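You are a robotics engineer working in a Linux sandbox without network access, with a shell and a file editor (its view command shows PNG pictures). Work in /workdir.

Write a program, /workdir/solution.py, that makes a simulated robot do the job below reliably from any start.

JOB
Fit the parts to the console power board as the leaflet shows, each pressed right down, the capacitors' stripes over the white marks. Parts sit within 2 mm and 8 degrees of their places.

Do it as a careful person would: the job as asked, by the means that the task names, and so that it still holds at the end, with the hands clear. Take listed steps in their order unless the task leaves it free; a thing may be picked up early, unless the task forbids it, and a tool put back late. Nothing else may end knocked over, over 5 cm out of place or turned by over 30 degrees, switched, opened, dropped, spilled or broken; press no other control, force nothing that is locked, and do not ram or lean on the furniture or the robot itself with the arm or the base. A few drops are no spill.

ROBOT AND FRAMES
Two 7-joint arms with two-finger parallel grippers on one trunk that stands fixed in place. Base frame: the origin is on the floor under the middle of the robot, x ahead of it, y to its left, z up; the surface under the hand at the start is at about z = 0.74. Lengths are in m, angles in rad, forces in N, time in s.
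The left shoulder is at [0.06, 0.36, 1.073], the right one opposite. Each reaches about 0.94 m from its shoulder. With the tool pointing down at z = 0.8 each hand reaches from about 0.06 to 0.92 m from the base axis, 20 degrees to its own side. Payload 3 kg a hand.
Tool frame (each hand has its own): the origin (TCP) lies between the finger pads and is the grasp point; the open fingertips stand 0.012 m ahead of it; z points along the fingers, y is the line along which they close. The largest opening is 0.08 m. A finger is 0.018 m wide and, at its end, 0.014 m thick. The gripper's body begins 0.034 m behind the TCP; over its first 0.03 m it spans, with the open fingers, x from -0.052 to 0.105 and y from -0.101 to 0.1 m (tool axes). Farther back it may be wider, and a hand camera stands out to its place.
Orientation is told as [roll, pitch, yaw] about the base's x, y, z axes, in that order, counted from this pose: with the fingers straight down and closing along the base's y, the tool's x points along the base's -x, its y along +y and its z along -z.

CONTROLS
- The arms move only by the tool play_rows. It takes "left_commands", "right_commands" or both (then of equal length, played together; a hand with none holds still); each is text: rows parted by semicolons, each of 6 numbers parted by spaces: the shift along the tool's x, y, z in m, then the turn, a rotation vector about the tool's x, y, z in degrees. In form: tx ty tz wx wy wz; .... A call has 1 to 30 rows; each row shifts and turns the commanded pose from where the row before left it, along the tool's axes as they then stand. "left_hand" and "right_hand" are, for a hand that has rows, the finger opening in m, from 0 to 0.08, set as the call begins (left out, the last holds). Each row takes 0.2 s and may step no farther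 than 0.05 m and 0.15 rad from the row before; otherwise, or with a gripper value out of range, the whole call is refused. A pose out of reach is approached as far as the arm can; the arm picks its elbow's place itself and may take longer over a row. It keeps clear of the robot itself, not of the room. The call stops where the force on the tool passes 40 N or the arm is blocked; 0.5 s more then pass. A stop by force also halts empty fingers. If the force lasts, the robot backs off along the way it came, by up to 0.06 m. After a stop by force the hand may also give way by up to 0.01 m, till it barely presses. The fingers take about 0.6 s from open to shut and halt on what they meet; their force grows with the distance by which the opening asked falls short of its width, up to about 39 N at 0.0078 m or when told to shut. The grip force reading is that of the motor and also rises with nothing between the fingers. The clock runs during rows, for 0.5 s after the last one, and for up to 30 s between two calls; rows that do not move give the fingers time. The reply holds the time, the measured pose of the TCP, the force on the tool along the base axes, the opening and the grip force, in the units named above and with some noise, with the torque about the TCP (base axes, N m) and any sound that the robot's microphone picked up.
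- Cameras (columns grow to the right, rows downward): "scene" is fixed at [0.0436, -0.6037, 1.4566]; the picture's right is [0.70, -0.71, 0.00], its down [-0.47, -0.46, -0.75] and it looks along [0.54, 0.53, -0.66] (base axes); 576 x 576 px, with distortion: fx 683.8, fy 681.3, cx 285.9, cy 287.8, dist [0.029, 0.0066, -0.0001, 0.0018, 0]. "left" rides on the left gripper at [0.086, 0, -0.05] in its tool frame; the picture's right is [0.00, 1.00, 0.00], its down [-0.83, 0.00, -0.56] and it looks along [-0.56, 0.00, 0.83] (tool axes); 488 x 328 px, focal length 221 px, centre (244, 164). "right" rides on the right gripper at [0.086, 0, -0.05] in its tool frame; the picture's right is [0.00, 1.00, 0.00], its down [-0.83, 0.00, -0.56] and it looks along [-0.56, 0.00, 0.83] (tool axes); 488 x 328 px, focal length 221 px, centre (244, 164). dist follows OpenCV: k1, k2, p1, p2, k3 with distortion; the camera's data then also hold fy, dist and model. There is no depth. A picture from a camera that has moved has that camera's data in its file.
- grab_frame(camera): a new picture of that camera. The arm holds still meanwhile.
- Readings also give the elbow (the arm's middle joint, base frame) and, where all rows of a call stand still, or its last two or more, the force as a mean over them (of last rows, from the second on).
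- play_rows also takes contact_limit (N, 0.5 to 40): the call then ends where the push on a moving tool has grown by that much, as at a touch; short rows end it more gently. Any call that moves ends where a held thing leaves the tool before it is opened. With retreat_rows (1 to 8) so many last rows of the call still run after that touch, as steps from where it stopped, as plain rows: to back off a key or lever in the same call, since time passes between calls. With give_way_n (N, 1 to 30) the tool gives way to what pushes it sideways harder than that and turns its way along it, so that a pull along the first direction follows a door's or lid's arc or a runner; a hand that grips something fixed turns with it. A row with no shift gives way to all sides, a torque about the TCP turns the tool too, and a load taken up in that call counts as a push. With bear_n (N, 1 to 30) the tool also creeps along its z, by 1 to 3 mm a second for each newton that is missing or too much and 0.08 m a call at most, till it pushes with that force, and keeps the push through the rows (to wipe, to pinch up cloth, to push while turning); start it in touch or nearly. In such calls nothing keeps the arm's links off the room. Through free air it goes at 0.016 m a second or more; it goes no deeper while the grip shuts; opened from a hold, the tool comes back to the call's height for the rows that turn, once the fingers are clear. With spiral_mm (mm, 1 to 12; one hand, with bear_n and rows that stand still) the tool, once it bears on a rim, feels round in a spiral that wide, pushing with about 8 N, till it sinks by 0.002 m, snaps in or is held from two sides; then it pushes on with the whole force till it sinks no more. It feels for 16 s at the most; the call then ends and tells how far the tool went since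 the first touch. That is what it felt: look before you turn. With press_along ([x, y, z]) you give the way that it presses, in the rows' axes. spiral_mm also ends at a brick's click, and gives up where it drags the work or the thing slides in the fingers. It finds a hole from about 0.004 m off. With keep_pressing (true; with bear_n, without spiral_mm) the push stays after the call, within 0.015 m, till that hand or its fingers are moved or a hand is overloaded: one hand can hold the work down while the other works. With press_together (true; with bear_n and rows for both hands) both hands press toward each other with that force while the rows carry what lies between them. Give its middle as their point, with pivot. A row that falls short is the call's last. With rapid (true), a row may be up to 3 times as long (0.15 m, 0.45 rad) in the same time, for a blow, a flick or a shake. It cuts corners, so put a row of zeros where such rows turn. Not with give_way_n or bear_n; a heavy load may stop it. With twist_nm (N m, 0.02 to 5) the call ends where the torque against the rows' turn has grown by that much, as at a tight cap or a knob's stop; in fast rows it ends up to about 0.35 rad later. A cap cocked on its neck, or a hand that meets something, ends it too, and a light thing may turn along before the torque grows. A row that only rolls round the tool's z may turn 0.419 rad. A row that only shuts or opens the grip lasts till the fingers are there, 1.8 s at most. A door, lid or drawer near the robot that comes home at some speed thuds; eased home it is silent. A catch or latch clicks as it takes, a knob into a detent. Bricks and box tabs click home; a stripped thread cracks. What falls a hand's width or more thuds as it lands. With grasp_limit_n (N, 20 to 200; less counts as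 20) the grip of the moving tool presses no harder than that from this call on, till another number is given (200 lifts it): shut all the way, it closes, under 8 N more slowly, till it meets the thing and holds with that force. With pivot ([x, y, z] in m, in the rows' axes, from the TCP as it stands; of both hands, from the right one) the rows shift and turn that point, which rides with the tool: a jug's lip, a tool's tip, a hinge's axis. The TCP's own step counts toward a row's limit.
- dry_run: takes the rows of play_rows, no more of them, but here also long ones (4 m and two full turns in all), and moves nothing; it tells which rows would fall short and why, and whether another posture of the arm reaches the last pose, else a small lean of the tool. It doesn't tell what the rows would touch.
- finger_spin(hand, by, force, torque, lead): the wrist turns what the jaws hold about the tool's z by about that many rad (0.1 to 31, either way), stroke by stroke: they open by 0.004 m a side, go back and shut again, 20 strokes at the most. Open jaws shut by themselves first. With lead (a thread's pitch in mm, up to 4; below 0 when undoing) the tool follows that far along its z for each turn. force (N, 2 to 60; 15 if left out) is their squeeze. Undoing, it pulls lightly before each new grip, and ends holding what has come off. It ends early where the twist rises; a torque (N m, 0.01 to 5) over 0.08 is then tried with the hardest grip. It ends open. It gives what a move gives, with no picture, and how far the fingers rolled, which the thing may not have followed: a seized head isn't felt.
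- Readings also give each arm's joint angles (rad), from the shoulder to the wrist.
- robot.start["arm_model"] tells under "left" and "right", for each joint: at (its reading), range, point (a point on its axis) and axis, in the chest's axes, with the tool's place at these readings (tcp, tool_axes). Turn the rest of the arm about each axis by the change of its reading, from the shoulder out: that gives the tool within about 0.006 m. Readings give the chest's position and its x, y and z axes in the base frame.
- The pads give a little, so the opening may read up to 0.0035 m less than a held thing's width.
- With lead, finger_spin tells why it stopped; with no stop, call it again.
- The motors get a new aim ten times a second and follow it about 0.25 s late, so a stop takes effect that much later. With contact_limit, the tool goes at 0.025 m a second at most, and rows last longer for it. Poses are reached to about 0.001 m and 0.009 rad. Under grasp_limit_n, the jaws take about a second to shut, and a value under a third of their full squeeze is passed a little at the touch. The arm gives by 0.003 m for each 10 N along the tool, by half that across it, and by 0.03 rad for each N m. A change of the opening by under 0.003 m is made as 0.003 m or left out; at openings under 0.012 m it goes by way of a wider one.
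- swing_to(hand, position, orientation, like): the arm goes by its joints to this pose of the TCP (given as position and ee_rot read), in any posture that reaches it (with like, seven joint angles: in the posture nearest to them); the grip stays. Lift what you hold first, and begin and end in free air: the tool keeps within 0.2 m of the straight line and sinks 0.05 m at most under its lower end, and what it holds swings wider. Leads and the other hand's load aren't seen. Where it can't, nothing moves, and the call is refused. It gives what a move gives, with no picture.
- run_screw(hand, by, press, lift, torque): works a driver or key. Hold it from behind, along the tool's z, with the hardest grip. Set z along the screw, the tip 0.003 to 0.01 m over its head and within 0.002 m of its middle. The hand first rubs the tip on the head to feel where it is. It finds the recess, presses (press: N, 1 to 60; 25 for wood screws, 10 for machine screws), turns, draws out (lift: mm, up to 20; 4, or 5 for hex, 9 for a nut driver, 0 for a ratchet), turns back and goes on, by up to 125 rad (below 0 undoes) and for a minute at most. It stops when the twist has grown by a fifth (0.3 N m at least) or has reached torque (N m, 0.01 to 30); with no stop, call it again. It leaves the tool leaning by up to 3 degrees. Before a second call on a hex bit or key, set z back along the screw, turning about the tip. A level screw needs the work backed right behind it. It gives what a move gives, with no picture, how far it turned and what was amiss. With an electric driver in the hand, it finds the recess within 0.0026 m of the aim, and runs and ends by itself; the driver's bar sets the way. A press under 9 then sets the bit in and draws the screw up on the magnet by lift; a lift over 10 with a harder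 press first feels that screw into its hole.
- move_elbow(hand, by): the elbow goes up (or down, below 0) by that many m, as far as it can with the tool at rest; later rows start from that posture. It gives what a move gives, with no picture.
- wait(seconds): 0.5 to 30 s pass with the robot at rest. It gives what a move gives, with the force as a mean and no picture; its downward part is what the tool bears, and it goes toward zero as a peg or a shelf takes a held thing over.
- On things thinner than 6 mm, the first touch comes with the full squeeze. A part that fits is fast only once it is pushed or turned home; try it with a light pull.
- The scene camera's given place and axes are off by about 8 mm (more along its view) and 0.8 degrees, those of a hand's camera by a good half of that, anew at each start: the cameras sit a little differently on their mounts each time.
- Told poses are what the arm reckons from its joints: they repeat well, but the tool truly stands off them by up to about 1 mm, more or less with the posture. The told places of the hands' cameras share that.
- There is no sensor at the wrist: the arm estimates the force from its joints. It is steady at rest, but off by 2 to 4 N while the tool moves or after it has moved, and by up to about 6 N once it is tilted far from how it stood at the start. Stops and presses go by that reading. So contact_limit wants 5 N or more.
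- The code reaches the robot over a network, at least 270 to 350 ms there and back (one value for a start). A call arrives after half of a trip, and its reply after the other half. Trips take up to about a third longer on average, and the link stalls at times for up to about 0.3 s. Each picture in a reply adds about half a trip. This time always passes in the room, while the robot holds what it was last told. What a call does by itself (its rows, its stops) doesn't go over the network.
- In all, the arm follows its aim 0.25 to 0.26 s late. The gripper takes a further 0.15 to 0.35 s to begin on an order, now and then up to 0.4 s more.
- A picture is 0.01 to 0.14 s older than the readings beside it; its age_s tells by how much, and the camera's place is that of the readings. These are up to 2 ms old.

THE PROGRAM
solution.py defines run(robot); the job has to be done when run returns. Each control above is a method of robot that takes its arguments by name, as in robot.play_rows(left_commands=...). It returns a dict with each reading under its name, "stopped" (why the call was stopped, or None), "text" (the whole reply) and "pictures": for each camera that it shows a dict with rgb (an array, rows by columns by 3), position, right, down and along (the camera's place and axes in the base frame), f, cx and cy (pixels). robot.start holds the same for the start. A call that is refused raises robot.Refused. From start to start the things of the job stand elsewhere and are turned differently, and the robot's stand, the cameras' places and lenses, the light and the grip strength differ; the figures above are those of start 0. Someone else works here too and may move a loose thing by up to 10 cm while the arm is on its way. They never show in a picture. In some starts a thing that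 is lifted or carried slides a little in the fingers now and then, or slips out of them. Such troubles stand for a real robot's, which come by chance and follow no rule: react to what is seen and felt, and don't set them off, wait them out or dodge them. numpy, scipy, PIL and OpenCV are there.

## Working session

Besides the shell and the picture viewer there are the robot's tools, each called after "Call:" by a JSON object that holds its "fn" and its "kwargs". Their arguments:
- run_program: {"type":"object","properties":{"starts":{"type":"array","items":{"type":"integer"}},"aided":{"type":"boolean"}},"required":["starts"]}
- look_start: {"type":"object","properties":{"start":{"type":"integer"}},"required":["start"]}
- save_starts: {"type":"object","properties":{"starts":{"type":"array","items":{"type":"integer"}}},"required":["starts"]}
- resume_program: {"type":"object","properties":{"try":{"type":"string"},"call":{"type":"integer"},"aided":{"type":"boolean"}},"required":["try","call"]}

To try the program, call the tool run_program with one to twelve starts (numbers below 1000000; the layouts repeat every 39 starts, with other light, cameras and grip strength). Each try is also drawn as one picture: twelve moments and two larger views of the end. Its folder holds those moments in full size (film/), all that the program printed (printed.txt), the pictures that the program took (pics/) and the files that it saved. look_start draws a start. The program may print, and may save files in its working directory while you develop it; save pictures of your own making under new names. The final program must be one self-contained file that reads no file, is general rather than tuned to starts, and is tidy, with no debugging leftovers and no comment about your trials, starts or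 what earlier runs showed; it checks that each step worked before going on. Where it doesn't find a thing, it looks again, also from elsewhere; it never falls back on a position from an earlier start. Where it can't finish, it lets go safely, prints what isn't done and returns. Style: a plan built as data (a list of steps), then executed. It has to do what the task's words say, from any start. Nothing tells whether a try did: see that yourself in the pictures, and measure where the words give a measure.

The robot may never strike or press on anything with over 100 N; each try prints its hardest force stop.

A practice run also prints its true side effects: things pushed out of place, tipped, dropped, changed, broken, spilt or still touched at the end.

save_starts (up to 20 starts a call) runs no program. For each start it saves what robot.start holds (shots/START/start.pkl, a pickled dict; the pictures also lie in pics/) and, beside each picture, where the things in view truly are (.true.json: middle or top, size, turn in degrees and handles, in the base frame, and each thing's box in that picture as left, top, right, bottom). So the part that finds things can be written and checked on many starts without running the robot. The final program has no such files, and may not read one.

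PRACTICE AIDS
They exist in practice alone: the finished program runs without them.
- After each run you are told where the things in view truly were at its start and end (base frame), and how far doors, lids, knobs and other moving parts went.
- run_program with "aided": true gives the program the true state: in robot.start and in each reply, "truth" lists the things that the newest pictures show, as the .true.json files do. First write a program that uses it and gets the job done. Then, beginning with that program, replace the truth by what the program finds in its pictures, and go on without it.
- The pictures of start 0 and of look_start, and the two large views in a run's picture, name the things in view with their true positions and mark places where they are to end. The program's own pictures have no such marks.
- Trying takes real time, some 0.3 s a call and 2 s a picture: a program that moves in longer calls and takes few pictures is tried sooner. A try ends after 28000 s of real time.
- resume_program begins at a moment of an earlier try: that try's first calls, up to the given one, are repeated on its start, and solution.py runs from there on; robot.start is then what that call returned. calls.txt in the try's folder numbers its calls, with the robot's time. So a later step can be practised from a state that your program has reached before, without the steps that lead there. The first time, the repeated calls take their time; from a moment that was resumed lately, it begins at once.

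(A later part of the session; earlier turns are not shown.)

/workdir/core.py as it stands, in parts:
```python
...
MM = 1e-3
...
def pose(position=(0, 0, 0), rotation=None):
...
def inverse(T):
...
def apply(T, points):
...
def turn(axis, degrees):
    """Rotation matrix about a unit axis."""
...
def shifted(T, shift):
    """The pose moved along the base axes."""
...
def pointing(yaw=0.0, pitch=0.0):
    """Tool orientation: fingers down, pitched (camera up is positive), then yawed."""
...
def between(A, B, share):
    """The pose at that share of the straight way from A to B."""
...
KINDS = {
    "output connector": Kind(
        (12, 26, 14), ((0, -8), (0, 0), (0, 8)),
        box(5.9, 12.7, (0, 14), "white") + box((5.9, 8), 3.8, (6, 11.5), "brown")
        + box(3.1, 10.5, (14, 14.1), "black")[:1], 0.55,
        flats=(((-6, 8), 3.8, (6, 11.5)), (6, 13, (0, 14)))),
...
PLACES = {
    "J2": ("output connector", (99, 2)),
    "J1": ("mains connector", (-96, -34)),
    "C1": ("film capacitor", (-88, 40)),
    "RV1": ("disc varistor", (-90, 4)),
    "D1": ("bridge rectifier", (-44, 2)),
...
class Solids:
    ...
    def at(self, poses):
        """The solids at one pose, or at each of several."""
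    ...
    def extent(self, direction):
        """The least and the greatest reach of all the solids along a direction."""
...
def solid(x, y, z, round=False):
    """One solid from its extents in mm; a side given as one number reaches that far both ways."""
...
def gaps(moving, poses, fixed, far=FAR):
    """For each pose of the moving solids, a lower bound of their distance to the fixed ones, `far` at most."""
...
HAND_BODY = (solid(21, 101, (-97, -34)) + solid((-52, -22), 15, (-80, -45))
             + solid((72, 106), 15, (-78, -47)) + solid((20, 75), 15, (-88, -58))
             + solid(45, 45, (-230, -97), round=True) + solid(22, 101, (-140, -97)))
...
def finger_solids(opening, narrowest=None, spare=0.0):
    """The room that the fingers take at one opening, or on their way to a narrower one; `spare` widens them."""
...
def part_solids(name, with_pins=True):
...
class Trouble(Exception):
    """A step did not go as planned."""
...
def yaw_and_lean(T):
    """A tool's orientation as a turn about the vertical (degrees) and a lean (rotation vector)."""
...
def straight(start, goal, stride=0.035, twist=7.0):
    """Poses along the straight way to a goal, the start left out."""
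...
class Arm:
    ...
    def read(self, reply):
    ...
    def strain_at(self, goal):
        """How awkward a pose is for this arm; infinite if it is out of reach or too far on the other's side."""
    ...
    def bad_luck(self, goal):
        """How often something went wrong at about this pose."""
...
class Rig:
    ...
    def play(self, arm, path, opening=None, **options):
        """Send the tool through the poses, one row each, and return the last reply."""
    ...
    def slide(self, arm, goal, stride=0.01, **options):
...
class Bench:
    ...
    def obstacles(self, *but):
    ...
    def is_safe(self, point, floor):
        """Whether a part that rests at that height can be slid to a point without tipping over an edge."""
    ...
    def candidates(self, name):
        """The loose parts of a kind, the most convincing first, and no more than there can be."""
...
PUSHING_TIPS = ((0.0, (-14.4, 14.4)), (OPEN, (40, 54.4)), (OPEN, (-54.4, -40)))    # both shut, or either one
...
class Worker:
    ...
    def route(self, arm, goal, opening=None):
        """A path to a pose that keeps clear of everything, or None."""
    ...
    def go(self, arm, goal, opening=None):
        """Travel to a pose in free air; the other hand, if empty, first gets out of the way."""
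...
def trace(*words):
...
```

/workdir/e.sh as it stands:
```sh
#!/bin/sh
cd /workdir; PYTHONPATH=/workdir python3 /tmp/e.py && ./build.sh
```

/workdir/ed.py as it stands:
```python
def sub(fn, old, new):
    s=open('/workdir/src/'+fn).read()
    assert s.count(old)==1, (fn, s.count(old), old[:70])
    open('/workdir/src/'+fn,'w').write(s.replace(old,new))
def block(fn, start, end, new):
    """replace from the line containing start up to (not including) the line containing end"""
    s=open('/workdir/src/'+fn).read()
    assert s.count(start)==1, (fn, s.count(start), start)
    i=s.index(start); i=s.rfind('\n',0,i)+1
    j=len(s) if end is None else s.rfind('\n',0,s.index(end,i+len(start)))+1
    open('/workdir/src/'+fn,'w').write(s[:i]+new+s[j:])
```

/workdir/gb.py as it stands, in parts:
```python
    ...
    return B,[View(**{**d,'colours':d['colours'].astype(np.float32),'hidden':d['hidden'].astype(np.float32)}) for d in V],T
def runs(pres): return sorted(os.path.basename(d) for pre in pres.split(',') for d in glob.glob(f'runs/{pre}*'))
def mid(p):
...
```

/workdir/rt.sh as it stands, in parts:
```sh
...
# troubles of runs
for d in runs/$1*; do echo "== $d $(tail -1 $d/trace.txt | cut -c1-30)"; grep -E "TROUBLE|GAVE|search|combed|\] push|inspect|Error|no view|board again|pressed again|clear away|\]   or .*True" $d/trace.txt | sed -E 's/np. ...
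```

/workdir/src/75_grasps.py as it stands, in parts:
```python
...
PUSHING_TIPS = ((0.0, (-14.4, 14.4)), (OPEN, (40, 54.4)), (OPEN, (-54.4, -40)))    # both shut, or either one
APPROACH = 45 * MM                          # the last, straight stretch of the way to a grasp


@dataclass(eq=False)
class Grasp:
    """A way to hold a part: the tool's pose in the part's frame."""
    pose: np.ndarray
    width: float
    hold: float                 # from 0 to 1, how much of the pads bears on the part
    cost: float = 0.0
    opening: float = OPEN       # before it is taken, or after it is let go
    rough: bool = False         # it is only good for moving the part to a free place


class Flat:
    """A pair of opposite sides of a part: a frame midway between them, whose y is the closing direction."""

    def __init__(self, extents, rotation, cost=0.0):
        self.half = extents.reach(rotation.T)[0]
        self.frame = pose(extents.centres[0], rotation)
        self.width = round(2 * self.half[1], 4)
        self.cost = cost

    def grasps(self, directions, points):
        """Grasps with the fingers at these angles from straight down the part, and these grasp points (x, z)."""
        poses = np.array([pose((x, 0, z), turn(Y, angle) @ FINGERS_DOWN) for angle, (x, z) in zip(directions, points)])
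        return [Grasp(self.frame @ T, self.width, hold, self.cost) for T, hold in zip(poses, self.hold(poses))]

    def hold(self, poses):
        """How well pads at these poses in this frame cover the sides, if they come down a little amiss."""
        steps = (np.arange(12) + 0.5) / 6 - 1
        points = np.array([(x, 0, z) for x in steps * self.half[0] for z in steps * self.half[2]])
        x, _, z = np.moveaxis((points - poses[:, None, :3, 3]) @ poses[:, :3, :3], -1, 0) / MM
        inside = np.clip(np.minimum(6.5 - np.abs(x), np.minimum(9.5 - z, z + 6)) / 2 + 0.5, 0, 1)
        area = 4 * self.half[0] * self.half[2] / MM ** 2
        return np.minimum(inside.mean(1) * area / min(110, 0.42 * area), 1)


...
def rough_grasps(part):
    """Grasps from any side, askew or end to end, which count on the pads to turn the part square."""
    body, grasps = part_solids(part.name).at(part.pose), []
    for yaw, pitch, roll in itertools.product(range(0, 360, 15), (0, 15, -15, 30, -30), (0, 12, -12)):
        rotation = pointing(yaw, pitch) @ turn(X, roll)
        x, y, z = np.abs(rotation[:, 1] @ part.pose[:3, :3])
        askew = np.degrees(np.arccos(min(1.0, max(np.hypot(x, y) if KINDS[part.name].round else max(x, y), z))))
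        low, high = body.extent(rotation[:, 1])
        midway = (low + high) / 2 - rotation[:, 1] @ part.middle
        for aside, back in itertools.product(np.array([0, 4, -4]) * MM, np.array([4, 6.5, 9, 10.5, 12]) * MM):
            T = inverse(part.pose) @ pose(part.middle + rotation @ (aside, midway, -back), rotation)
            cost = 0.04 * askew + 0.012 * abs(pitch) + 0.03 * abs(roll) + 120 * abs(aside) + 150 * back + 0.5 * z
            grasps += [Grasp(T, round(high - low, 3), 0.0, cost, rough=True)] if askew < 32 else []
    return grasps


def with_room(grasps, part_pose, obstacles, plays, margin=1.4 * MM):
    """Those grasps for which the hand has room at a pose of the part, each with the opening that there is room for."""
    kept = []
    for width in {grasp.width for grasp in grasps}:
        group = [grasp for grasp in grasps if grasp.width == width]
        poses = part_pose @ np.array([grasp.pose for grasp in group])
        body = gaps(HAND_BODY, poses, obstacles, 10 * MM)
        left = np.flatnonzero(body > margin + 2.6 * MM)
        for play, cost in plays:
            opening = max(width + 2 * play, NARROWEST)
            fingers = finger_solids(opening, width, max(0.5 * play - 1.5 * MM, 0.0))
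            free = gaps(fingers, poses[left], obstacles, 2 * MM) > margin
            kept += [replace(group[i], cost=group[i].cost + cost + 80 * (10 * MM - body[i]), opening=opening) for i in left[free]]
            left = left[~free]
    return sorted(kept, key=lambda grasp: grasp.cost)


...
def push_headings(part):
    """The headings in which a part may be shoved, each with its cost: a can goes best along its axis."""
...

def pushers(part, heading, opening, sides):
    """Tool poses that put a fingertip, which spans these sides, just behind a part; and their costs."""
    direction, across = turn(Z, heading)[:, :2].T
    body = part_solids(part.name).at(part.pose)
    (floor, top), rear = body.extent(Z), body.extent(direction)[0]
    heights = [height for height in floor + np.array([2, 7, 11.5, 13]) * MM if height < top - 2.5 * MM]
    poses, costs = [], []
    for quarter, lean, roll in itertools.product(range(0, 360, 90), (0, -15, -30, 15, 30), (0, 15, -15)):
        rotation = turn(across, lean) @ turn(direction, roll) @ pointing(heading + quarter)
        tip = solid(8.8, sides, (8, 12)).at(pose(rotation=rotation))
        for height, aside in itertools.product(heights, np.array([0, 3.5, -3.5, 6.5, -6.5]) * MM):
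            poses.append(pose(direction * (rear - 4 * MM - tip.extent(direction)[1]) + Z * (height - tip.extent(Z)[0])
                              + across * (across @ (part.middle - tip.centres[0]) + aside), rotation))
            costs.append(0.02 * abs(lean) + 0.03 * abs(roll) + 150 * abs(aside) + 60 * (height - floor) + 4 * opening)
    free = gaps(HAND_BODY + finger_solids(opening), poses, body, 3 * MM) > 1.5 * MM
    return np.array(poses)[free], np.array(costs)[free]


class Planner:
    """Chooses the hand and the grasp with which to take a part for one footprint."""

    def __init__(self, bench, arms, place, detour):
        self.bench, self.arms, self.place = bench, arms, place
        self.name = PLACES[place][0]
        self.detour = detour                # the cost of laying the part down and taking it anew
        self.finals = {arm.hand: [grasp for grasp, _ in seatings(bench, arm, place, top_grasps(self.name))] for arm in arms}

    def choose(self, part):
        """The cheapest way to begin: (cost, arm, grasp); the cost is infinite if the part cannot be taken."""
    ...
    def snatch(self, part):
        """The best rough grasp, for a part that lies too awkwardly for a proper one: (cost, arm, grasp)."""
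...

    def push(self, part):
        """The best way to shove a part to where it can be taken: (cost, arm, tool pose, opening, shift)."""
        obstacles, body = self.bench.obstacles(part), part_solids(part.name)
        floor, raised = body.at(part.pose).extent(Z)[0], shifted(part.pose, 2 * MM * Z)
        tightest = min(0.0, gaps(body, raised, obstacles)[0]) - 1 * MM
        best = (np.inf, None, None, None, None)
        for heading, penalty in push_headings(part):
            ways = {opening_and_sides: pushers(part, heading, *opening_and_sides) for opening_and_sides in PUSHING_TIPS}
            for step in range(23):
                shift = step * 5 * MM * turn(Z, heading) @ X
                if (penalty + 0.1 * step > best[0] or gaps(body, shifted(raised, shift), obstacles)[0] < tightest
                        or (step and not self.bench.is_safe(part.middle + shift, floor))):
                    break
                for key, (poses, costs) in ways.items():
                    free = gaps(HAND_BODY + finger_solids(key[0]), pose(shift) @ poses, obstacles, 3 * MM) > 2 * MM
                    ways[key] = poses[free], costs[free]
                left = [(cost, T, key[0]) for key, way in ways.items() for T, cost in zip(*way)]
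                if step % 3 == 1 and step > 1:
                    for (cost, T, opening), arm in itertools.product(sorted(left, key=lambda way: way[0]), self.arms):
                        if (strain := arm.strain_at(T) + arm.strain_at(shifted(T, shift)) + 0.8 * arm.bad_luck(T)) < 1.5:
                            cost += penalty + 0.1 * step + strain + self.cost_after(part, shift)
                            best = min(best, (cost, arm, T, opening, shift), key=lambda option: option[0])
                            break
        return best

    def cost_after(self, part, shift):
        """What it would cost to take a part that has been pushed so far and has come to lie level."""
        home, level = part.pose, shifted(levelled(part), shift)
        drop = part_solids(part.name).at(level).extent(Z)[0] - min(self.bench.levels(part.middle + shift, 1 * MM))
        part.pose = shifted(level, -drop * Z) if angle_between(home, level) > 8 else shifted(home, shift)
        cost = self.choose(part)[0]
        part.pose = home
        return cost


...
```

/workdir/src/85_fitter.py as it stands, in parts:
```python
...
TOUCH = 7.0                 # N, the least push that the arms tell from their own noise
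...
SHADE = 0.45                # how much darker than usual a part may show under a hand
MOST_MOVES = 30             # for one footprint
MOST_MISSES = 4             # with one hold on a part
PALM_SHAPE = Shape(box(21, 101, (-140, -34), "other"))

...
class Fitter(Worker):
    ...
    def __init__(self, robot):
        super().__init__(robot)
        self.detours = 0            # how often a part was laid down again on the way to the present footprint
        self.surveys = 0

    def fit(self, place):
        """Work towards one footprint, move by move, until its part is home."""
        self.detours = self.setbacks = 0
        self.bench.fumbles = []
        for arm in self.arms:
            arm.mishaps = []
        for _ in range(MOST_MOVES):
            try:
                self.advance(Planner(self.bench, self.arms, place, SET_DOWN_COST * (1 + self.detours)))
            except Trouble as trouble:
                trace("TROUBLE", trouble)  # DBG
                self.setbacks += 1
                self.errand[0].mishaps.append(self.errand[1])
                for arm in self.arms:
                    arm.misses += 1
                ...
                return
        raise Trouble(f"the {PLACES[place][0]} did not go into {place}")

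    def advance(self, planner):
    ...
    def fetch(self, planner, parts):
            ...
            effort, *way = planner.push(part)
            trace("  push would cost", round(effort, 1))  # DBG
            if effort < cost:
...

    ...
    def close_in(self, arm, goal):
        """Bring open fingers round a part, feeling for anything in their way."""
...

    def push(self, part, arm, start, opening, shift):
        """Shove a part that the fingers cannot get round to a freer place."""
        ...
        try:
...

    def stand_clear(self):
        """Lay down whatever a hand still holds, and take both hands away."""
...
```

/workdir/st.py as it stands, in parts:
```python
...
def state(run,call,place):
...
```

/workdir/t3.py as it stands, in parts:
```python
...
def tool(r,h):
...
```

```bash
cd /workdir && export OMP_NUM_THREADS=1 OPENBLAS_NUM_THREADS=1; cat > t60.py <<'E'
from st import *
core.trace=lambda *a:0
F,P,part=state('020_start67',494,'C6'); B=F.bench; ob=B.obstacles(part); arm=F.arms[0]
body=part_solids(part.name).at(part.pose); floor,top=body.extent(Z)
for heading in (61,):
  direction,across=turn(Z,heading)[:,:2].T; rear=body.extent(direction)[0]
  for opening,sides in PUSHING_TIPS:
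    poses=[];info=[]
    for yaw,lean,ahead in itertools.product(range(0,360,15),(0,15,-15,30,-30),(0,5,8)):
        R=turn(across,lean)@pointing(heading+yaw)
        tip=solid(6,sides,(11.9,12)).at(pose(rotation=R))
        c=tip.centres[0]
        poses.append(pose((part.middle-c)*(1,1,0)+ahead*MM*direction+Z*(top-tip.extent(Z)[0]),R)); info.append((yaw,lean,ahead))
    poses=np.array(poses); info=np.array(info); hand=HAND_BODY+finger_solids(opening)
    g=gaps(hand,poses,ob,12*MM); ok=g>1*MM; poses,info,g=poses[ok],info[ok],g[ok]
    n0=len(g)
    for back in (.015,.03,.045,.07,.1):
        if len(g): g=np.minimum(g,gaps(hand,poses@pose(-back*Z),ob,12*MM))
    for s in (.01,.02,.035,.05):
        if len(g): g=np.minimum(g,gaps(hand,pose(s*direction)@poses,ob,12*MM))
    o=np.argsort(-g)[:14]
    print(heading,opening,sides,n0,(g>1*MM).sum())
    for i in o:
        if g[i]>1*MM: print('     ',info[i].round(),round(g[i]*1e3,1),round(arm.strain_at(poses[i]),2))
E
python t60.py; ls x*.py; cat x4.py
```

```text
61 0.0 (-14.4, 14.4) 57 42
      [270  30   8] 12.0 0.0
      [270  30   5] 10.9 0.0
      [90 30  5] 10.3 inf
      [90 30  8] 10.3 inf
      [270  30   0] 9.8 0.0
      [90 30  0] 9.8 inf
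      [255  30   8] 8.8 0.0
      [270  15   8] 8.3 0.0
      [75 30  8] 8.3 0.06
      [270  15   0] 8.1 0.0
      [270  15   5] 8.1 0.0
      [255  30   5] 7.9 0.0
      [75 30  5] 7.1 0.07
      [210  30   8] 7.1 0.0
61 0.08 (40, 54.4) 48 26
      [240  30   8] 10.8 0.0
      [240  30   0] 10.2 0.0
      [240  30   5] 9.9 0.0
      [225  30   8] 9.5 0.0
      [225  15   8] 9.1 0.0
      [225  30   5] 8.9 0.0
      [240  15   5] 8.8 0.0
      [225  15   5] 8.8 0.0
      [225  15   0] 8.3 0.0
      [225  30   0] 8.1 0.0
      [240  15   8] 7.4 0.0
      [210  15   8] 7.3 0.0
      [90  0  5] 7.2 0.03
      [90  0  0] 7.2 0.02
61 0.08 (-54.4, -40) 41 19
      [30 15  8] 7.3 0.0
      [270   0   5] 7.2 0.0
      [270   0   0] 7.2 0.0
      [270   0   8] 7.2 0.0
      [30 15  5] 7.1 0.0
      [30 15  0] 6.8 0.0
      [255   0   8] 5.5 0.0
      [15 15  8] 4.8 0.0
      [15 15  5] 4.8 0.0
      [15 15  0] 4.7 0.0
      [240   0   8] 4.7 0.0
      [255   0   0] 4.2 0.0
      [255   0   5] 4.1 0.0
      [30 30  8] 3.4 0.0
x1.py
x2.py
x3.py
x4.py


def run(robot):
    rig = Rig(_Proxy(robot))
    t = next(t for t in robot.start["truth"] if t["name"] == "leaflet")
    x, y, _ = t["centre"]
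    arm = rig.arms["right"]
    rig.move(rig.arms["left"], straight(rig.arms["left"].aim, rig.arms["left"].park))
    rig.move(arm, straight(arm.aim, pose((0.5, -0.1, 1.0), pointing())))
    for dy, h, away in ((-0.12, 0.785, 0.125), (-0.16, 0.785, 0.11), (-0.01, 0.785, 0.125)):
        target = np.array([x - 0.0965 + (h - 0.74) * 0.364, y + dy, h])
        goal = viewpoint(target, away, pointing(0, -25))
        with suppress(Trouble):
            rig.move(arm, straight(arm.aim, goal))
        cv2.imwrite(f"leaf_{_state['calls']:02d}.png", rig.look(arm).rgb[::-1, ::-1, ::-1])
```

```bash
cd /workdir && export OMP_NUM_THREADS=1 OPENBLAS_NUM_THREADS=1; cp -r src /tmp/src_020; cat > /tmp/e.py <<'E'
from ed import *
sub('75_grasps.py', '''APPROACH = 45 * MM                          # the last, straight stretch of the way to a grasp
''', '''APPROACH = 45 * MM                          # the last, straight stretch of the way to a grasp
HAND_WAY = replace(HAND_BODY, centres=HAND_BODY.centres - APPROACH / 2 * Z, halves=HAND_BODY.halves + APPROACH / 2 * Z)
''')
sub('75_grasps.py', "        body = gaps(HAND_BODY, poses, obstacles, 10 * MM)", "        body = gaps(HAND_WAY, poses, obstacles, 10 * MM)")
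sub('75_grasps.py', '''    """Grasps from any side, askew or end to end, which count on the pads to turn the part square."""''',
 '''    """Grasps that count on the pads to turn a part square; end to end only on a can, whose pins cannot straddle a finger."""''')
sub('75_grasps.py', "max(np.hypot(x, y) if KINDS[part.name].round else max(x, y), z))))", "max(np.hypot(x, y), z) if KINDS[part.name].round else max(x, y))))")
block('75_grasps.py', "def pushers(", "class Planner:", '''def shoves(part, heading, opening, sides):
    """Ways to move a part with a fingertip that spans these sides: just behind it to push, or just over it to drag."""
    direction, across = turn(Z, heading)[:, :2].T
    body = part_solids(part.name).at(part.pose)
    (floor, top), (rear, front) = body.extent(Z), body.extent(direction)
    heights = [height for height in floor + np.array([2, 7, 11.5]) * MM if height < top - 4 * MM]
    can_drag = top - floor < front - rear and not (KINDS[part.name].round and abs(across @ part.pose[:3, 2]) > 0.3)
    ways = []
    for quarter, lean, roll in itertools.product(range(0, 360, 90), (0, -15, -30, 15, 30), (0, 15, -15)):
        rotation = turn(across, lean) @ turn(direction, roll) @ pointing(heading + quarter)
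        tip, end = (solid(half, sides, z).at(pose(rotation=rotation)) for half, z in ((8.8, (8, 12)), (6, (12, 12))))
        middle, cost = across @ (part.middle - tip.centres[0]), 0.02 * abs(lean) + 0.03 * abs(roll) + 4 * opening
        for height, aside in itertools.product(heights, np.array([0, 3.5, -3.5, 6.5, -6.5]) * MM):
            point = (rear - 4 * MM - tip.extent(direction)[1], middle + aside, height - tip.extent(Z)[0])
            ways.append(Shove(pose(turn(Z, heading) @ point, rotation), opening, cost + 150 * abs(aside) + 60 * (height - floor)))
        if can_drag and not roll:
            edge = np.interp(np.sign(lean), (-1, 1), end.extent(direction))
            point = (direction @ part.middle - edge, middle, top + 4 * MM - end.extent(Z)[0])
            ways.append(Shove(pose(turn(Z, heading) @ point, rotation), opening, cost + 1.2, drags=True))
    return unhindered(ways, np.zeros(3), body, 1.5 * MM)


def unhindered(ways, shift, obstacles, margin):
    """Those shoves, all of one opening, for which the hand has room when it has come this far."""
    if not ways:
        return []
    poses = np.array([shifted(way.start, shift - 6 * MM * way.drags * Z) for way in ways])
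    free = gaps(HAND_WAY + finger_solids(ways[0].opening), poses, obstacles, 2 * margin) > margin
    return list(itertools.compress(ways, free))


''')
sub('75_grasps.py', "    return unhindered(ways, np.zeros(3), body, 1.5 * MM)\n", """    free = gaps(HAND_BODY + finger_solids(opening), [way.start for way in ways], body, 3 * MM) > 1.5 * MM
    return list(itertools.compress(ways, free))
""")
sub('75_grasps.py', '''def unhindered(ways, shift, obstacles, margin):''', '''def unhindered(ways, shift, obstacles):''')
sub('75_grasps.py', "poses, obstacles, 2 * margin) > margin\n    return list", "poses, obstacles, 3 * MM) > 2 * MM\n    return list")
sub('75_grasps.py', '''class Flat:''', '''@dataclass(eq=False)
class Shove:
    """A way to move a part over the table with a fingertip: the tool's pose before it touches."""
    start: np.ndarray
    opening: float
    cost: float
    drags: bool = False         # the fingertip bears on the top of the part


class Flat:''')
block('75_grasps.py', "    def push(self, part):", "    def cost_after(", '''    def push(self, part):
        """The best way to shove a part to where it can be taken: (cost, arm, shove, shift)."""
        obstacles, body = self.bench.obstacles(part), part_solids(part.name)
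        floor, raised = body.at(part.pose).extent(Z)[0], shifted(part.pose, 2 * MM * Z)
        tightest = min(0.0, gaps(body, raised, obstacles)[0]) - 1 * MM
        best = (np.inf, None, None, None)
        for heading, penalty in push_headings(part):
            groups = [shoves(part, heading, *tip) for tip in PUSHING_TIPS]
            for step in range(23):
                shift = step * 5 * MM * turn(Z, heading) @ X
                if (penalty + 0.1 * step > best[0] or gaps(body, shifted(raised, shift), obstacles)[0] < tightest
                        or (step and not self.bench.is_safe(part.middle + shift, floor))):
                    break
                groups = [unhindered(ways, shift, obstacles) for ways in groups]
                if step % 3 == 1 and step > 1:
                    cost, arm, way = self.easiest(sum(groups, []), shift)
                    if cost + penalty + 0.1 * step < best[0]:
                        cost += penalty + 0.1 * step + self.cost_after(part, shift)
                        best = min(best, (cost, arm, way, shift), key=lambda option: option[0])
        return best

    def easiest(self, ways, shift):
        """The shove that an arm makes best: (cost, arm, shove)."""
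        best = (np.inf, None, None)
        for way, arm in itertools.product(sorted(ways, key=lambda way: way.cost), self.arms):
            if way.cost < best[0]:
                strain = arm.strain_at(way.start) + arm.strain_at(shifted(way.start, shift)) + 0.8 * arm.bad_luck(way.start)
                best = min(best, (way.cost + strain, arm, way), key=lambda option: option[0])
        return best

''')
block('85_fitter.py', "    def push(self, part, arm, start", "    def stand_clear(", '''    def push(self, part, arm, shove, shift):
        """Shove a part that the fingers cannot get round to a freer place."""
        trace("push", arm.hand, shift * 1e3, yaw_and_lean(shove.start), shove.opening, shove.drags)  # DBG
        rig, start = self.rig, shove.start
        self.go(arm, start @ pose(-APPROACH * Z), shove.opening)
        try:
            self.close_in(arm, start)
            if shove.drags:
                rig.play(arm, straight(arm.aim, shifted(start, -8 * MM * Z), 0.002), contact_limit=TOUCH)
                trace("  on top", (arm.tool[:3, 3] - start[:3, 3]) * 1e3, arm.force)  # DBG
                rig.play(arm, [shifted(arm.tool, -2 * MM * Z)])
                trace("  bearing", (arm.tool[:3, 3] - start[:3, 3]) * 1e3, arm.force)  # DBG
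            goal = shifted(arm.aim, shift * (1 + (not shove.drags) * 4 * MM / np.linalg.norm(shift)))
            rig.play(arm, straight(arm.aim, goal, 0.004), contact_limit=TOUCH + (9 if shove.drags else 3))
            trace("  shoved", (arm.tool[:3, 3] - goal[:3, 3]) * 1e3, arm.force)  # DBG
            part.pose = shifted(part.pose, shift + (arm.tool[:3, 3] - goal[:3, 3]) * (1, 1, 0))
            rig.slide(arm, shifted(arm.aim, 8 * MM * Z) if shove.drags else between(arm.aim, start, 0.1))
        finally:
            rig.slide(arm, arm.aim @ pose(-APPROACH * Z))

''')
sub('85_fitter.py', "MOST_MOVES = 30             # for one footprint\n", "MOST_MOVES = 30             # for one footprint\nMOST_SURVEYS = 4            # of the whole table, for one footprint\n")
sub('85_fitter.py', "        self.surveys = 0\n\n    def fit", "        self.surveys = 0            # how often the table was searched for its part\n\n    def fit")
sub('85_fitter.py', "        self.detours = self.setbacks = 0\n", "        self.detours = self.setbacks = self.surveys = 0\n")
sub('85_fitter.py', '''                return
        raise Trouble(f"the {PLACES[place][0]} did not go into {place}")''', '''                return
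            if self.surveys >= MOST_SURVEYS and not self.bench.candidates(PLACES[place][0]) and not any(arm.load for arm in self.arms):
                raise Trouble(f"the {PLACES[place][0]} for {place} is nowhere to be seen")
        raise Trouble(f"the {PLACES[place][0]} did not go into {place}")''')
E
./e.sh; cat > t61.py <<'E'
# t61.py RUNPREFIX...: redo the choice between grasp, rough grasp and shove at the logged hard cases
from st import *
import glob,re
core.trace=lambda *a:0
for pre in sys.argv[1:]:
  for d in sorted(glob.glob(f'runs/{pre}*')):
    run=d[5:]; lines=open(d+'/trace.txt').read().split('\n'); n=0
    for i,l in enumerate(lines):
        if 'push would cost' in l:
            n+=1
            if n>3 and '67' in run: break
            call=int(l[1:].split()[0]); f=lines[i-2].split('] ')[1].split(); place=f[1]
            try: F,P,part=state(run,call,place)
            except Exception as e: print(run,call,repr(e)); continue
            if part is None: print(run,call,'none'); continue
            t0=time.time(); c=P.choose(part)[0]; s,a,g=P.snatch(part); p,arm,w,sh=P.push(part)
            print(run,call,place,'old',f[2],lines[i-1].split('or ')[1].split()[0],l.split()[-1],'| new',round(c,1),round(s,1),g and round(abs(g.pose[2,1]),1),round(p,1),w and (arm.hand,'drag' if w.drags else 'push',w.opening,(sh*1e3).round()[:2].tolist()),f'{time.time()-t0:.0f}s',flush=True)
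E
(python t61.py 019 > o1.txt 2>&1 &); python t61.py 020; sleep 5; cat o1.txt
```

```text
020_start43 518 C6 old 6.8 6.8 10.8 | new 6.8 inf None 4.4 ('right', 'drag', 0.0, [5.0, -35.0]) 6s
020_start47 540 C6 old inf 9.3 6.8 | new inf 9.3 1.0 7.1 ('right', 'drag', 0.08, [38.0, -71.0]) 10s
020_start47 553 C6 old inf 7.9 8.2 | new inf 7.9 1.0 8.4 ('right', 'push', 0.0, [24.0, -44.0]) 18s
020_start47 761 C3 old inf 8.8 2.3 | new inf 8.8 0.9 2.3 ('left', 'push', 0.08, [4.0, 35.0]) 7s
020_start54 513 C6 old 7.2 7.2 6.8 | new 6.7 8.8 0.3 6.2 ('left', 'push', 0.08, [-16.0, 11.0]) 21s
020_start54 551 C6 old inf 8.6 inf | new inf 8.6 1.0 inf None 9s
020_start55 202 C1 old 9.5 7.6 5.5 | new 9.5 inf None 3.2 ('right', 'drag', 0.0, [-45.0, -21.0]) 5s
020_start55 567 C6 old inf 7.8 inf | new inf 7.8 1.0 inf None 11s
020_start59 299 L1 old inf 7.5 inf | new inf 9.8 0.4 inf None 5s
020_start59 452 C4 old 6.2 6.2 2.5 | new 6.2 7.9 1.0 2.5 ('left', 'push', 0.0, [-34.0, 7.0]) 10s
020_start59 558 C6 old inf 8.1 4.4 | new inf 8.1 1.0 4.2 ('right', 'drag', 0.0, [1.0, -95.0]) 8s
020_start64 444 C6 old inf 7.3 5.9 | new inf 7.3 1.0 5.9 ('right', 'push', 0.0, [-7.0, -19.0]) 13s
020_start65 290 L1 old inf 7.8 9.2 | new inf 9.7 0.4 9.2 ('left', 'push', 0.0, [-18.0, 8.0]) 6s
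020_start67 483 C6 old inf inf inf | new inf inf None 3.9 ('left', 'drag', 0.08, [39.0, 70.0]) 7s
020_start67 494 C6 old inf inf 3.5 | new inf inf None 3.4 ('left', 'push', 0.08, [31.0, 57.0]) 7s
020_start67 504 C6 old inf inf inf | new inf inf None inf None 5s
019_start0 493 C6 old 7.0 7.0 4.6 | new 7.0 inf None 4.0 ('left', 'drag', 0.08, [6.0, 95.0]) 9s
019_start1 515 C6 old 7.5 7.5 2.2 | new 7.5 9.2 1.0 2.2 ('left', 'push', 0.0, [20.0, -0.0]) 11s
019_start14 75 J2 old 8.8 8.8 3.4 | new 8.8 inf None 3.0 ('right', 'drag', 0.0, [-1.0, 20.0]) 3s
019_start17 633 C6 old inf 7.6 11.9 | new inf 7.6 1.0 11.9 ('left', 'push', 0.0, [-20.0, 4.0]) 16s
019_start18 812 none
019_start19 495 C4 old 6.8 6.8 3.2 | new 6.8 7.3 1.0 2.5 ('right', 'push', 0.0, [34.0, -9.0]) 10s
019_start19 513 C4 old 6.0 6.0 3.3 | new 6.0 8.6 1.0 2.7 ('right', 'push', 0.0, [19.0, -5.0]) 9s
019_start19 531 C4 old 6.2 6.2 3.8 | new 6.2 8.4 0.0 3.2 ('right', 'push', 0.0, [19.0, -5.0]) 9s
019_start19 595 C6 old 6.4 6.4 1.9 | new 6.4 7.1 1.0 1.9 ('left', 'push', 0.0, [-2.0, -50.0]) 12s
019_start22 203 C1 old 6.5 6.5 3.1 | new 6.2 inf None 3.6 ('right', 'drag', 0.0, [-13.0, 15.0]) 5s
019_start22 532 C6 old inf 8.5 12.6 | new inf 8.5 1.0 12.6 ('left', 'push', 0.08, [-28.0, 106.0]) 15s
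019_start24 511 C6 old inf inf 4.2 | new inf inf None 4.2 ('left', 'push', 0.08, [-1.0, 80.0]) 9s
019_start24 534 C6 old inf inf 4.1 | new inf inf None 4.2 ('left', 'push', 0.08, [-0.0, 80.0]) 9s
019_start27 257 C1 old inf inf inf | new inf inf None inf None 2s
019_start27 285 C1 old inf 11.0 2.1 | new inf 8.5 0.2 2.1 ('right', 'push', 0.0, [-20.0, -0.0]) 3s
019_start37 455 C4 old 6.1 6.1 2.4 | new 6.1 7.5 1.0 2.4 ('left', 'push', 0.0, [50.0, -2.0]) 18s
019_start37 522 C6 old inf 7.6 3.4 | new inf 7.6 1.0 3.4 ('right', 'push', 0.0, [-8.0, -95.0]) 14s
```

```bash
cd /workdir && export OMP_NUM_THREADS=1 OPENBLAS_NUM_THREADS=1; cat > t62.py <<'E'
from st import *
core.trace=lambda *a:0
a=sys.argv[1:]
for run,call,place in zip(a[::3],a[1::3],a[2::3]):
  F,P,part=state(run,int(call),place); B=F.bench; ob=B.obstacles(part)
  print('==',run,call,apply(inverse(B.tray),part.middle)*1e3,(inverse(B.tray)@part.pose)[:3,2],'leaflet',(inverse(B.tray)@B.leaflet)[:3,3]*1e3)
  body=part_solids(part.name); floor,raised=body.at(part.pose).extent(Z)[0],shifted(part.pose,2*MM*Z)
  for h,pen in push_headings(part)[:4]:
    d=turn(Z,h)@X
    print(round(h),pen,[round(float(gaps(body,shifted(raised,s*10*MM*d),ob)[0])*1e3) for s in range(0,11)])
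    for k in PUSHING_TIPS:
        W=shoves(part,h,*k); out=[]
        for s in (0,.02,.05,.08):
            W=unhindered(W,s*d,ob); out.append((len(W),sum(w.drags for w in W)))
        print('    ',out,[round(P.cost_after(part,s*d),1) for s in (.02,.05,.08,.11)] if k[0]==0 else '')
  c,arm,w,sh=P.push(part)
  if w: print(c,w.drags,yaw_and_lean(w.start),w.opening,sh,[round(float(gaps(HAND_BODY+finger_solids(w.opening),w.start@pose(-b*Z),ob)[0])*1e3,1) for b in (0,.015,.03,.045,.06,.1)],F.route(arm,w.start@pose(-APPROACH*Z),w.opening) is not None)
E
(python t62.py 020_start54 551 C6 020_start55 567 C6 020_start59 299 L1 > o1.txt 2>&1 &); python t62.py 020_start67 483 C6 020_start67 494 C6 020_start67 504 C6; sleep 20; cat o1.txt
```

```text
== 020_start67 483 [-241.68  170.24   -1.38] [ 0.87 -0.49 -0.07] leaflet [  0.  161.2  -8. ]
-119 0 [0, 0, -3, -7, -8, -8, -8, -8, -8, -8, -8]
     [(70, 2), (37, 0), (11, 0), (0, 0)] [inf, inf, inf, inf]
     [(48, 1), (23, 0), (0, 0), (0, 0)] 
     [(40, 2), (24, 1), (0, 0), (0, 0)] 
61 0 [0, 0, 0, 0, 0, 0, 0, 0, 0, 0, 0]
     [(2, 2), (2, 2), (2, 2), (2, 2)] [np.float64(7.0), np.float64(5.1), np.float64(0.8), np.float64(0.8)]
     [(1, 1), (1, 1), (1, 1), (1, 1)] 
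     [(2, 2), (1, 1), (1, 1), (1, 1)] 
-74 3 [0, 0, -2, -8, -8, -8, -8, -8, -8, -8, -8]
     [(0, 0), (0, 0), (0, 0), (0, 0)] [inf, inf, inf, inf]
     [(8, 0), (5, 0), (0, 0), (0, 0)] 
     [(8, 0), (4, 0), (0, 0), (0, 0)] 
16 3 [0, 0, 0, 0, 0, 0, 0, 0, 0, 0, 0]
     [(0, 0), (0, 0), (0, 0), (0, 0)] [inf, np.float64(6.6), np.float64(1.2), np.float64(0.8)]
     [(0, 0), (0, 0), (0, 0), (0, 0)] 
     [(0, 0), (0, 0), (0, 0), (0, 0)] 
3.909087301587302 True (np.float64(-28.976006554641792), array([ 0., -0.,  0.])) 0.08 [0.04 0.07 0.  ] [7.8, 8.6, 11.0, 11.0, 23.7, 30.0] True
== 020_start67 494 [-242.8   170.27    0.03] [ 0.87 -0.49 -0.02] leaflet [  0.  161.2  -8. ]
-119 0 [2, 2, -3, -6, -6, -6, -6, -6, -6, -6, -6]
     [(115, 3), (67, 0), (18, 0), (0, 0)] [inf, inf, inf, inf]
     [(61, 1), (30, 0), (3, 0), (0, 0)] 
     [(53, 2), (32, 1), (6, 0), (0, 0)] 
61 0 [2, 2, 2, 2, 2, 2, 2, 2, 2, 2, 2]
     [(4, 3), (3, 3), (3, 3), (3, 3)] [np.float64(7.0), np.float64(5.0), np.float64(0.8), np.float64(0.8)]
     [(2, 1), (1, 1), (1, 1), (1, 1)] 
     [(11, 2), (4, 1), (3, 1), (3, 1)] 
-74 3 [2, 2, -1, -7, -6, -6, -6, -6, -6, -6, -6]
     [(0, 0), (0, 0), (0, 0), (0, 0)] [inf, inf, inf, inf]
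     [(20, 0), (9, 0), (3, 0), (0, 0)] 
     [(20, 0), (8, 0), (3, 0), (0, 0)] 
16 3 [2, 2, 2, 2, 2, 2, 2, 2, 2, 2, 2]
     [(0, 0), (0, 0), (0, 0), (0, 0)] [np.float64(8.5), np.float64(6.6), np.float64(1.2), np.float64(0.8)]
     [(4, 0), (0, 0), (0, 0), (0, 0)] 
     [(4, 0), (0, 0), (0, 0), (0, 0)] 
3.352351753955407 False (np.float64(-28.83973952859232), array([ 0., -0.,  0.])) 0.08 [0.03 0.06 0.  ] [2.3, 8.0, 9.1, 9.8, 15.1, 15.3] True
== 020_start67 504 [-242.86  170.21   -0.34] [ 0.88 -0.47  0.01] leaflet [  0.  161.2  -8. ]
-118 0 [1, 1, -2, -6, -6, -6, -7, -7, -7, -7, -7]
     [(10, 1), (6, 0), (1, 0), (0, 0)] [inf, inf, inf, inf]
     [(14, 0), (8, 0), (1, 0), (0, 0)] 
     [(11, 0), (8, 0), (2, 0), (0, 0)] 
62 0 [1, 1, 1, 1, 1, 1, 1, 1, 1, -3, -11]
     [(2, 1), (0, 0), (0, 0), (0, 0)] [inf, np.float64(5.1), np.float64(1.1), inf]
     [(0, 0), (0, 0), (0, 0), (0, 0)] 
     [(6, 0), (1, 0), (0, 0), (0, 0)] 
-73 3 [1, 1, -1, -6, -6, -7, -7, -7, -7, -7, -7]
     [(0, 0), (0, 0), (0, 0), (0, 0)] [inf, inf, inf, inf]
     [(0, 0), (0, 0), (0, 0), (0, 0)] 
     [(0, 0), (0, 0), (0, 0), (0, 0)] 
17 3 [1, 1, 1, 1, 1, 1, 1, 1, 1, 1, 1]
     [(0, 0), (0, 0), (0, 0), (0, 0)] [inf, np.float64(6.5), np.float64(1.1), np.float64(0.8)]
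     [(4, 0), (0, 0), (0, 0), (0, 0)] 
     [(4, 0), (0, 0), (0, 0), (0, 0)] 
== 020_start54 551 [-308.8   131.96    7.49] [-0.98  0.21 -0.02] leaflet [ -0.7 161.2  -8. ]
78 0 [1, 1, 1, 2, 5, 9, 9, 9, 9, 9, 9]
     [(93, 0), (58, 0), (42, 0), (40, 0)] [np.float64(3.0), np.float64(1.4), np.float64(1.0), np.float64(0.9)]
     [(115, 1), (76, 0), (47, 0), (46, 0)] 
     [(102, 1), (69, 0), (42, 0), (41, 0)] 
258 0 [1, 1, 1, 1, 1, 1, 1, 1, 1, 1, 1]
     [(330, 0), (48, 0), (40, 0), (34, 0)] [inf, inf, inf, inf]
     [(287, 1), (65, 1), (47, 0), (30, 0)] 
     [(286, 1), (65, 1), (44, 0), (30, 0)] 
123 3 [1, 1, 1, 2, 2, 7, 9, 9, 9, 9, 9]
     [(0, 0), (0, 0), (0, 0), (0, 0)] [np.float64(3.4), np.float64(2.5), np.float64(0.8), np.float64(0.8)]
     [(0, 0), (0, 0), (0, 0), (0, 0)] 
     [(0, 0), (0, 0), (0, 0), (0, 0)] 
213 3 [1, 1, 1, 1, -5, -8, -8, -8, -8, 0, 1]
     [(10, 0), (0, 0), (0, 0), (0, 0)] [inf, np.float64(6.3), np.float64(1.4), np.float64(2.9)]
     [(0, 0), (0, 0), (0, 0), (0, 0)] 
     [(0, 0), (0, 0), (0, 0), (0, 0)] 
== 020_start55 567 [164.12 134.     7.92] [-0.91 -0.41 -0.01] leaflet [  0.  161.9  -8. ]
114 0 [2, 2, 2, 2, -1, -9, -13, -17, -17, -17, -17]
     [(29, 3), (26, 2), (14, 0), (2, 0)] [inf, inf, inf, inf]
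     [(22, 1), (22, 1), (16, 0), (0, 0)] 
     [(32, 1), (31, 1), (14, 0), (0, 0)] 
294 0 [2, 2, 2, 2, 2, 2, 2, 2, 4, 8, 10]
     [(48, 3), (37, 0), (19, 0), (11, 0)] [inf, inf, np.float64(1.6), np.float64(0.9)]
     [(49, 1), (28, 0), (16, 0), (13, 0)] 
     [(40, 1), (22, 0), (13, 0), (8, 0)] 
159 3 [2, 2, 2, 2, -4, -7, -7, -5, 0, -1, -5]
     [(1, 0), (1, 0), (0, 0), (0, 0)] [inf, np.float64(8.3), np.float64(2.3), inf]
     [(1, 0), (1, 0), (0, 0), (0, 0)] 
     [(1, 0), (1, 0), (0, 0), (0, 0)] 
249 3 [2, 2, 2, 2, 2, 2, 2, -1, -1, 2, 2]
     [(12, 0), (12, 0), (12, 0), (10, 0)] [inf, inf, np.float64(5.6), np.float64(0.9)]
     [(24, 0), (24, 0), (24, 0), (24, 0)] 
     [(9, 0), (9, 0), (9, 0), (5, 0)] 
== 020_start59 299 [-170.02  127.06   11.6 ] [-0.89  0.46  0.02] leaflet [  0.7 160.5  -8. ]
62 0 [3, 3, 3, 3, 3, 3, 1, 1, 1, 3, 6]
     [(37, 2), (20, 2), (6, 0), (3, 0)] [inf, inf, inf, np.f019_start7 633 C6 old 8.8 8.8 10.5 | new 8.2 9.6 0.5 8.8 ('left', 'drag', 0.08, [-25.0, -25.0]) 19s
019_start7 649 C6 old 9.6 9.6 11.2 | new 9.6 10.0 0.9 9.5 ('left', 'drag', 0.08, [-24.0, -26.0]) 12s
5), np.float64(1.6), np.float64(1.6)]
     [(2, 1), (1, 1), (1, 1), (1, 1)] 
     [(10, 3), (2, 1), (1, 1), (1, 1)] 
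242 0 [3, 3, 3, 3, -5, -13, -16, -16, -16, -16, -16]
     [(24, 2), (12, 2), (11, 1), (0, 0)] [inf, inf, inf, inf]
     [(5, 4), (5, 4), (2, 1), (0, 0)] 
     [(25, 3), (21, 2), (6, 0), (0, 0)] 
332 0 [3, 3, 3, -5, -14, -22, -15, -7, 1, 3, 3]
     [(82, 4), (27, 2), (5, 0), (0, 0)] [inf, inf, inf, inf]
     [(63, 1), (11, 0), (0, 0), (0, 0)] 
     [(63, 3), (12, 1), (0, 0), (0, 0)] 
```

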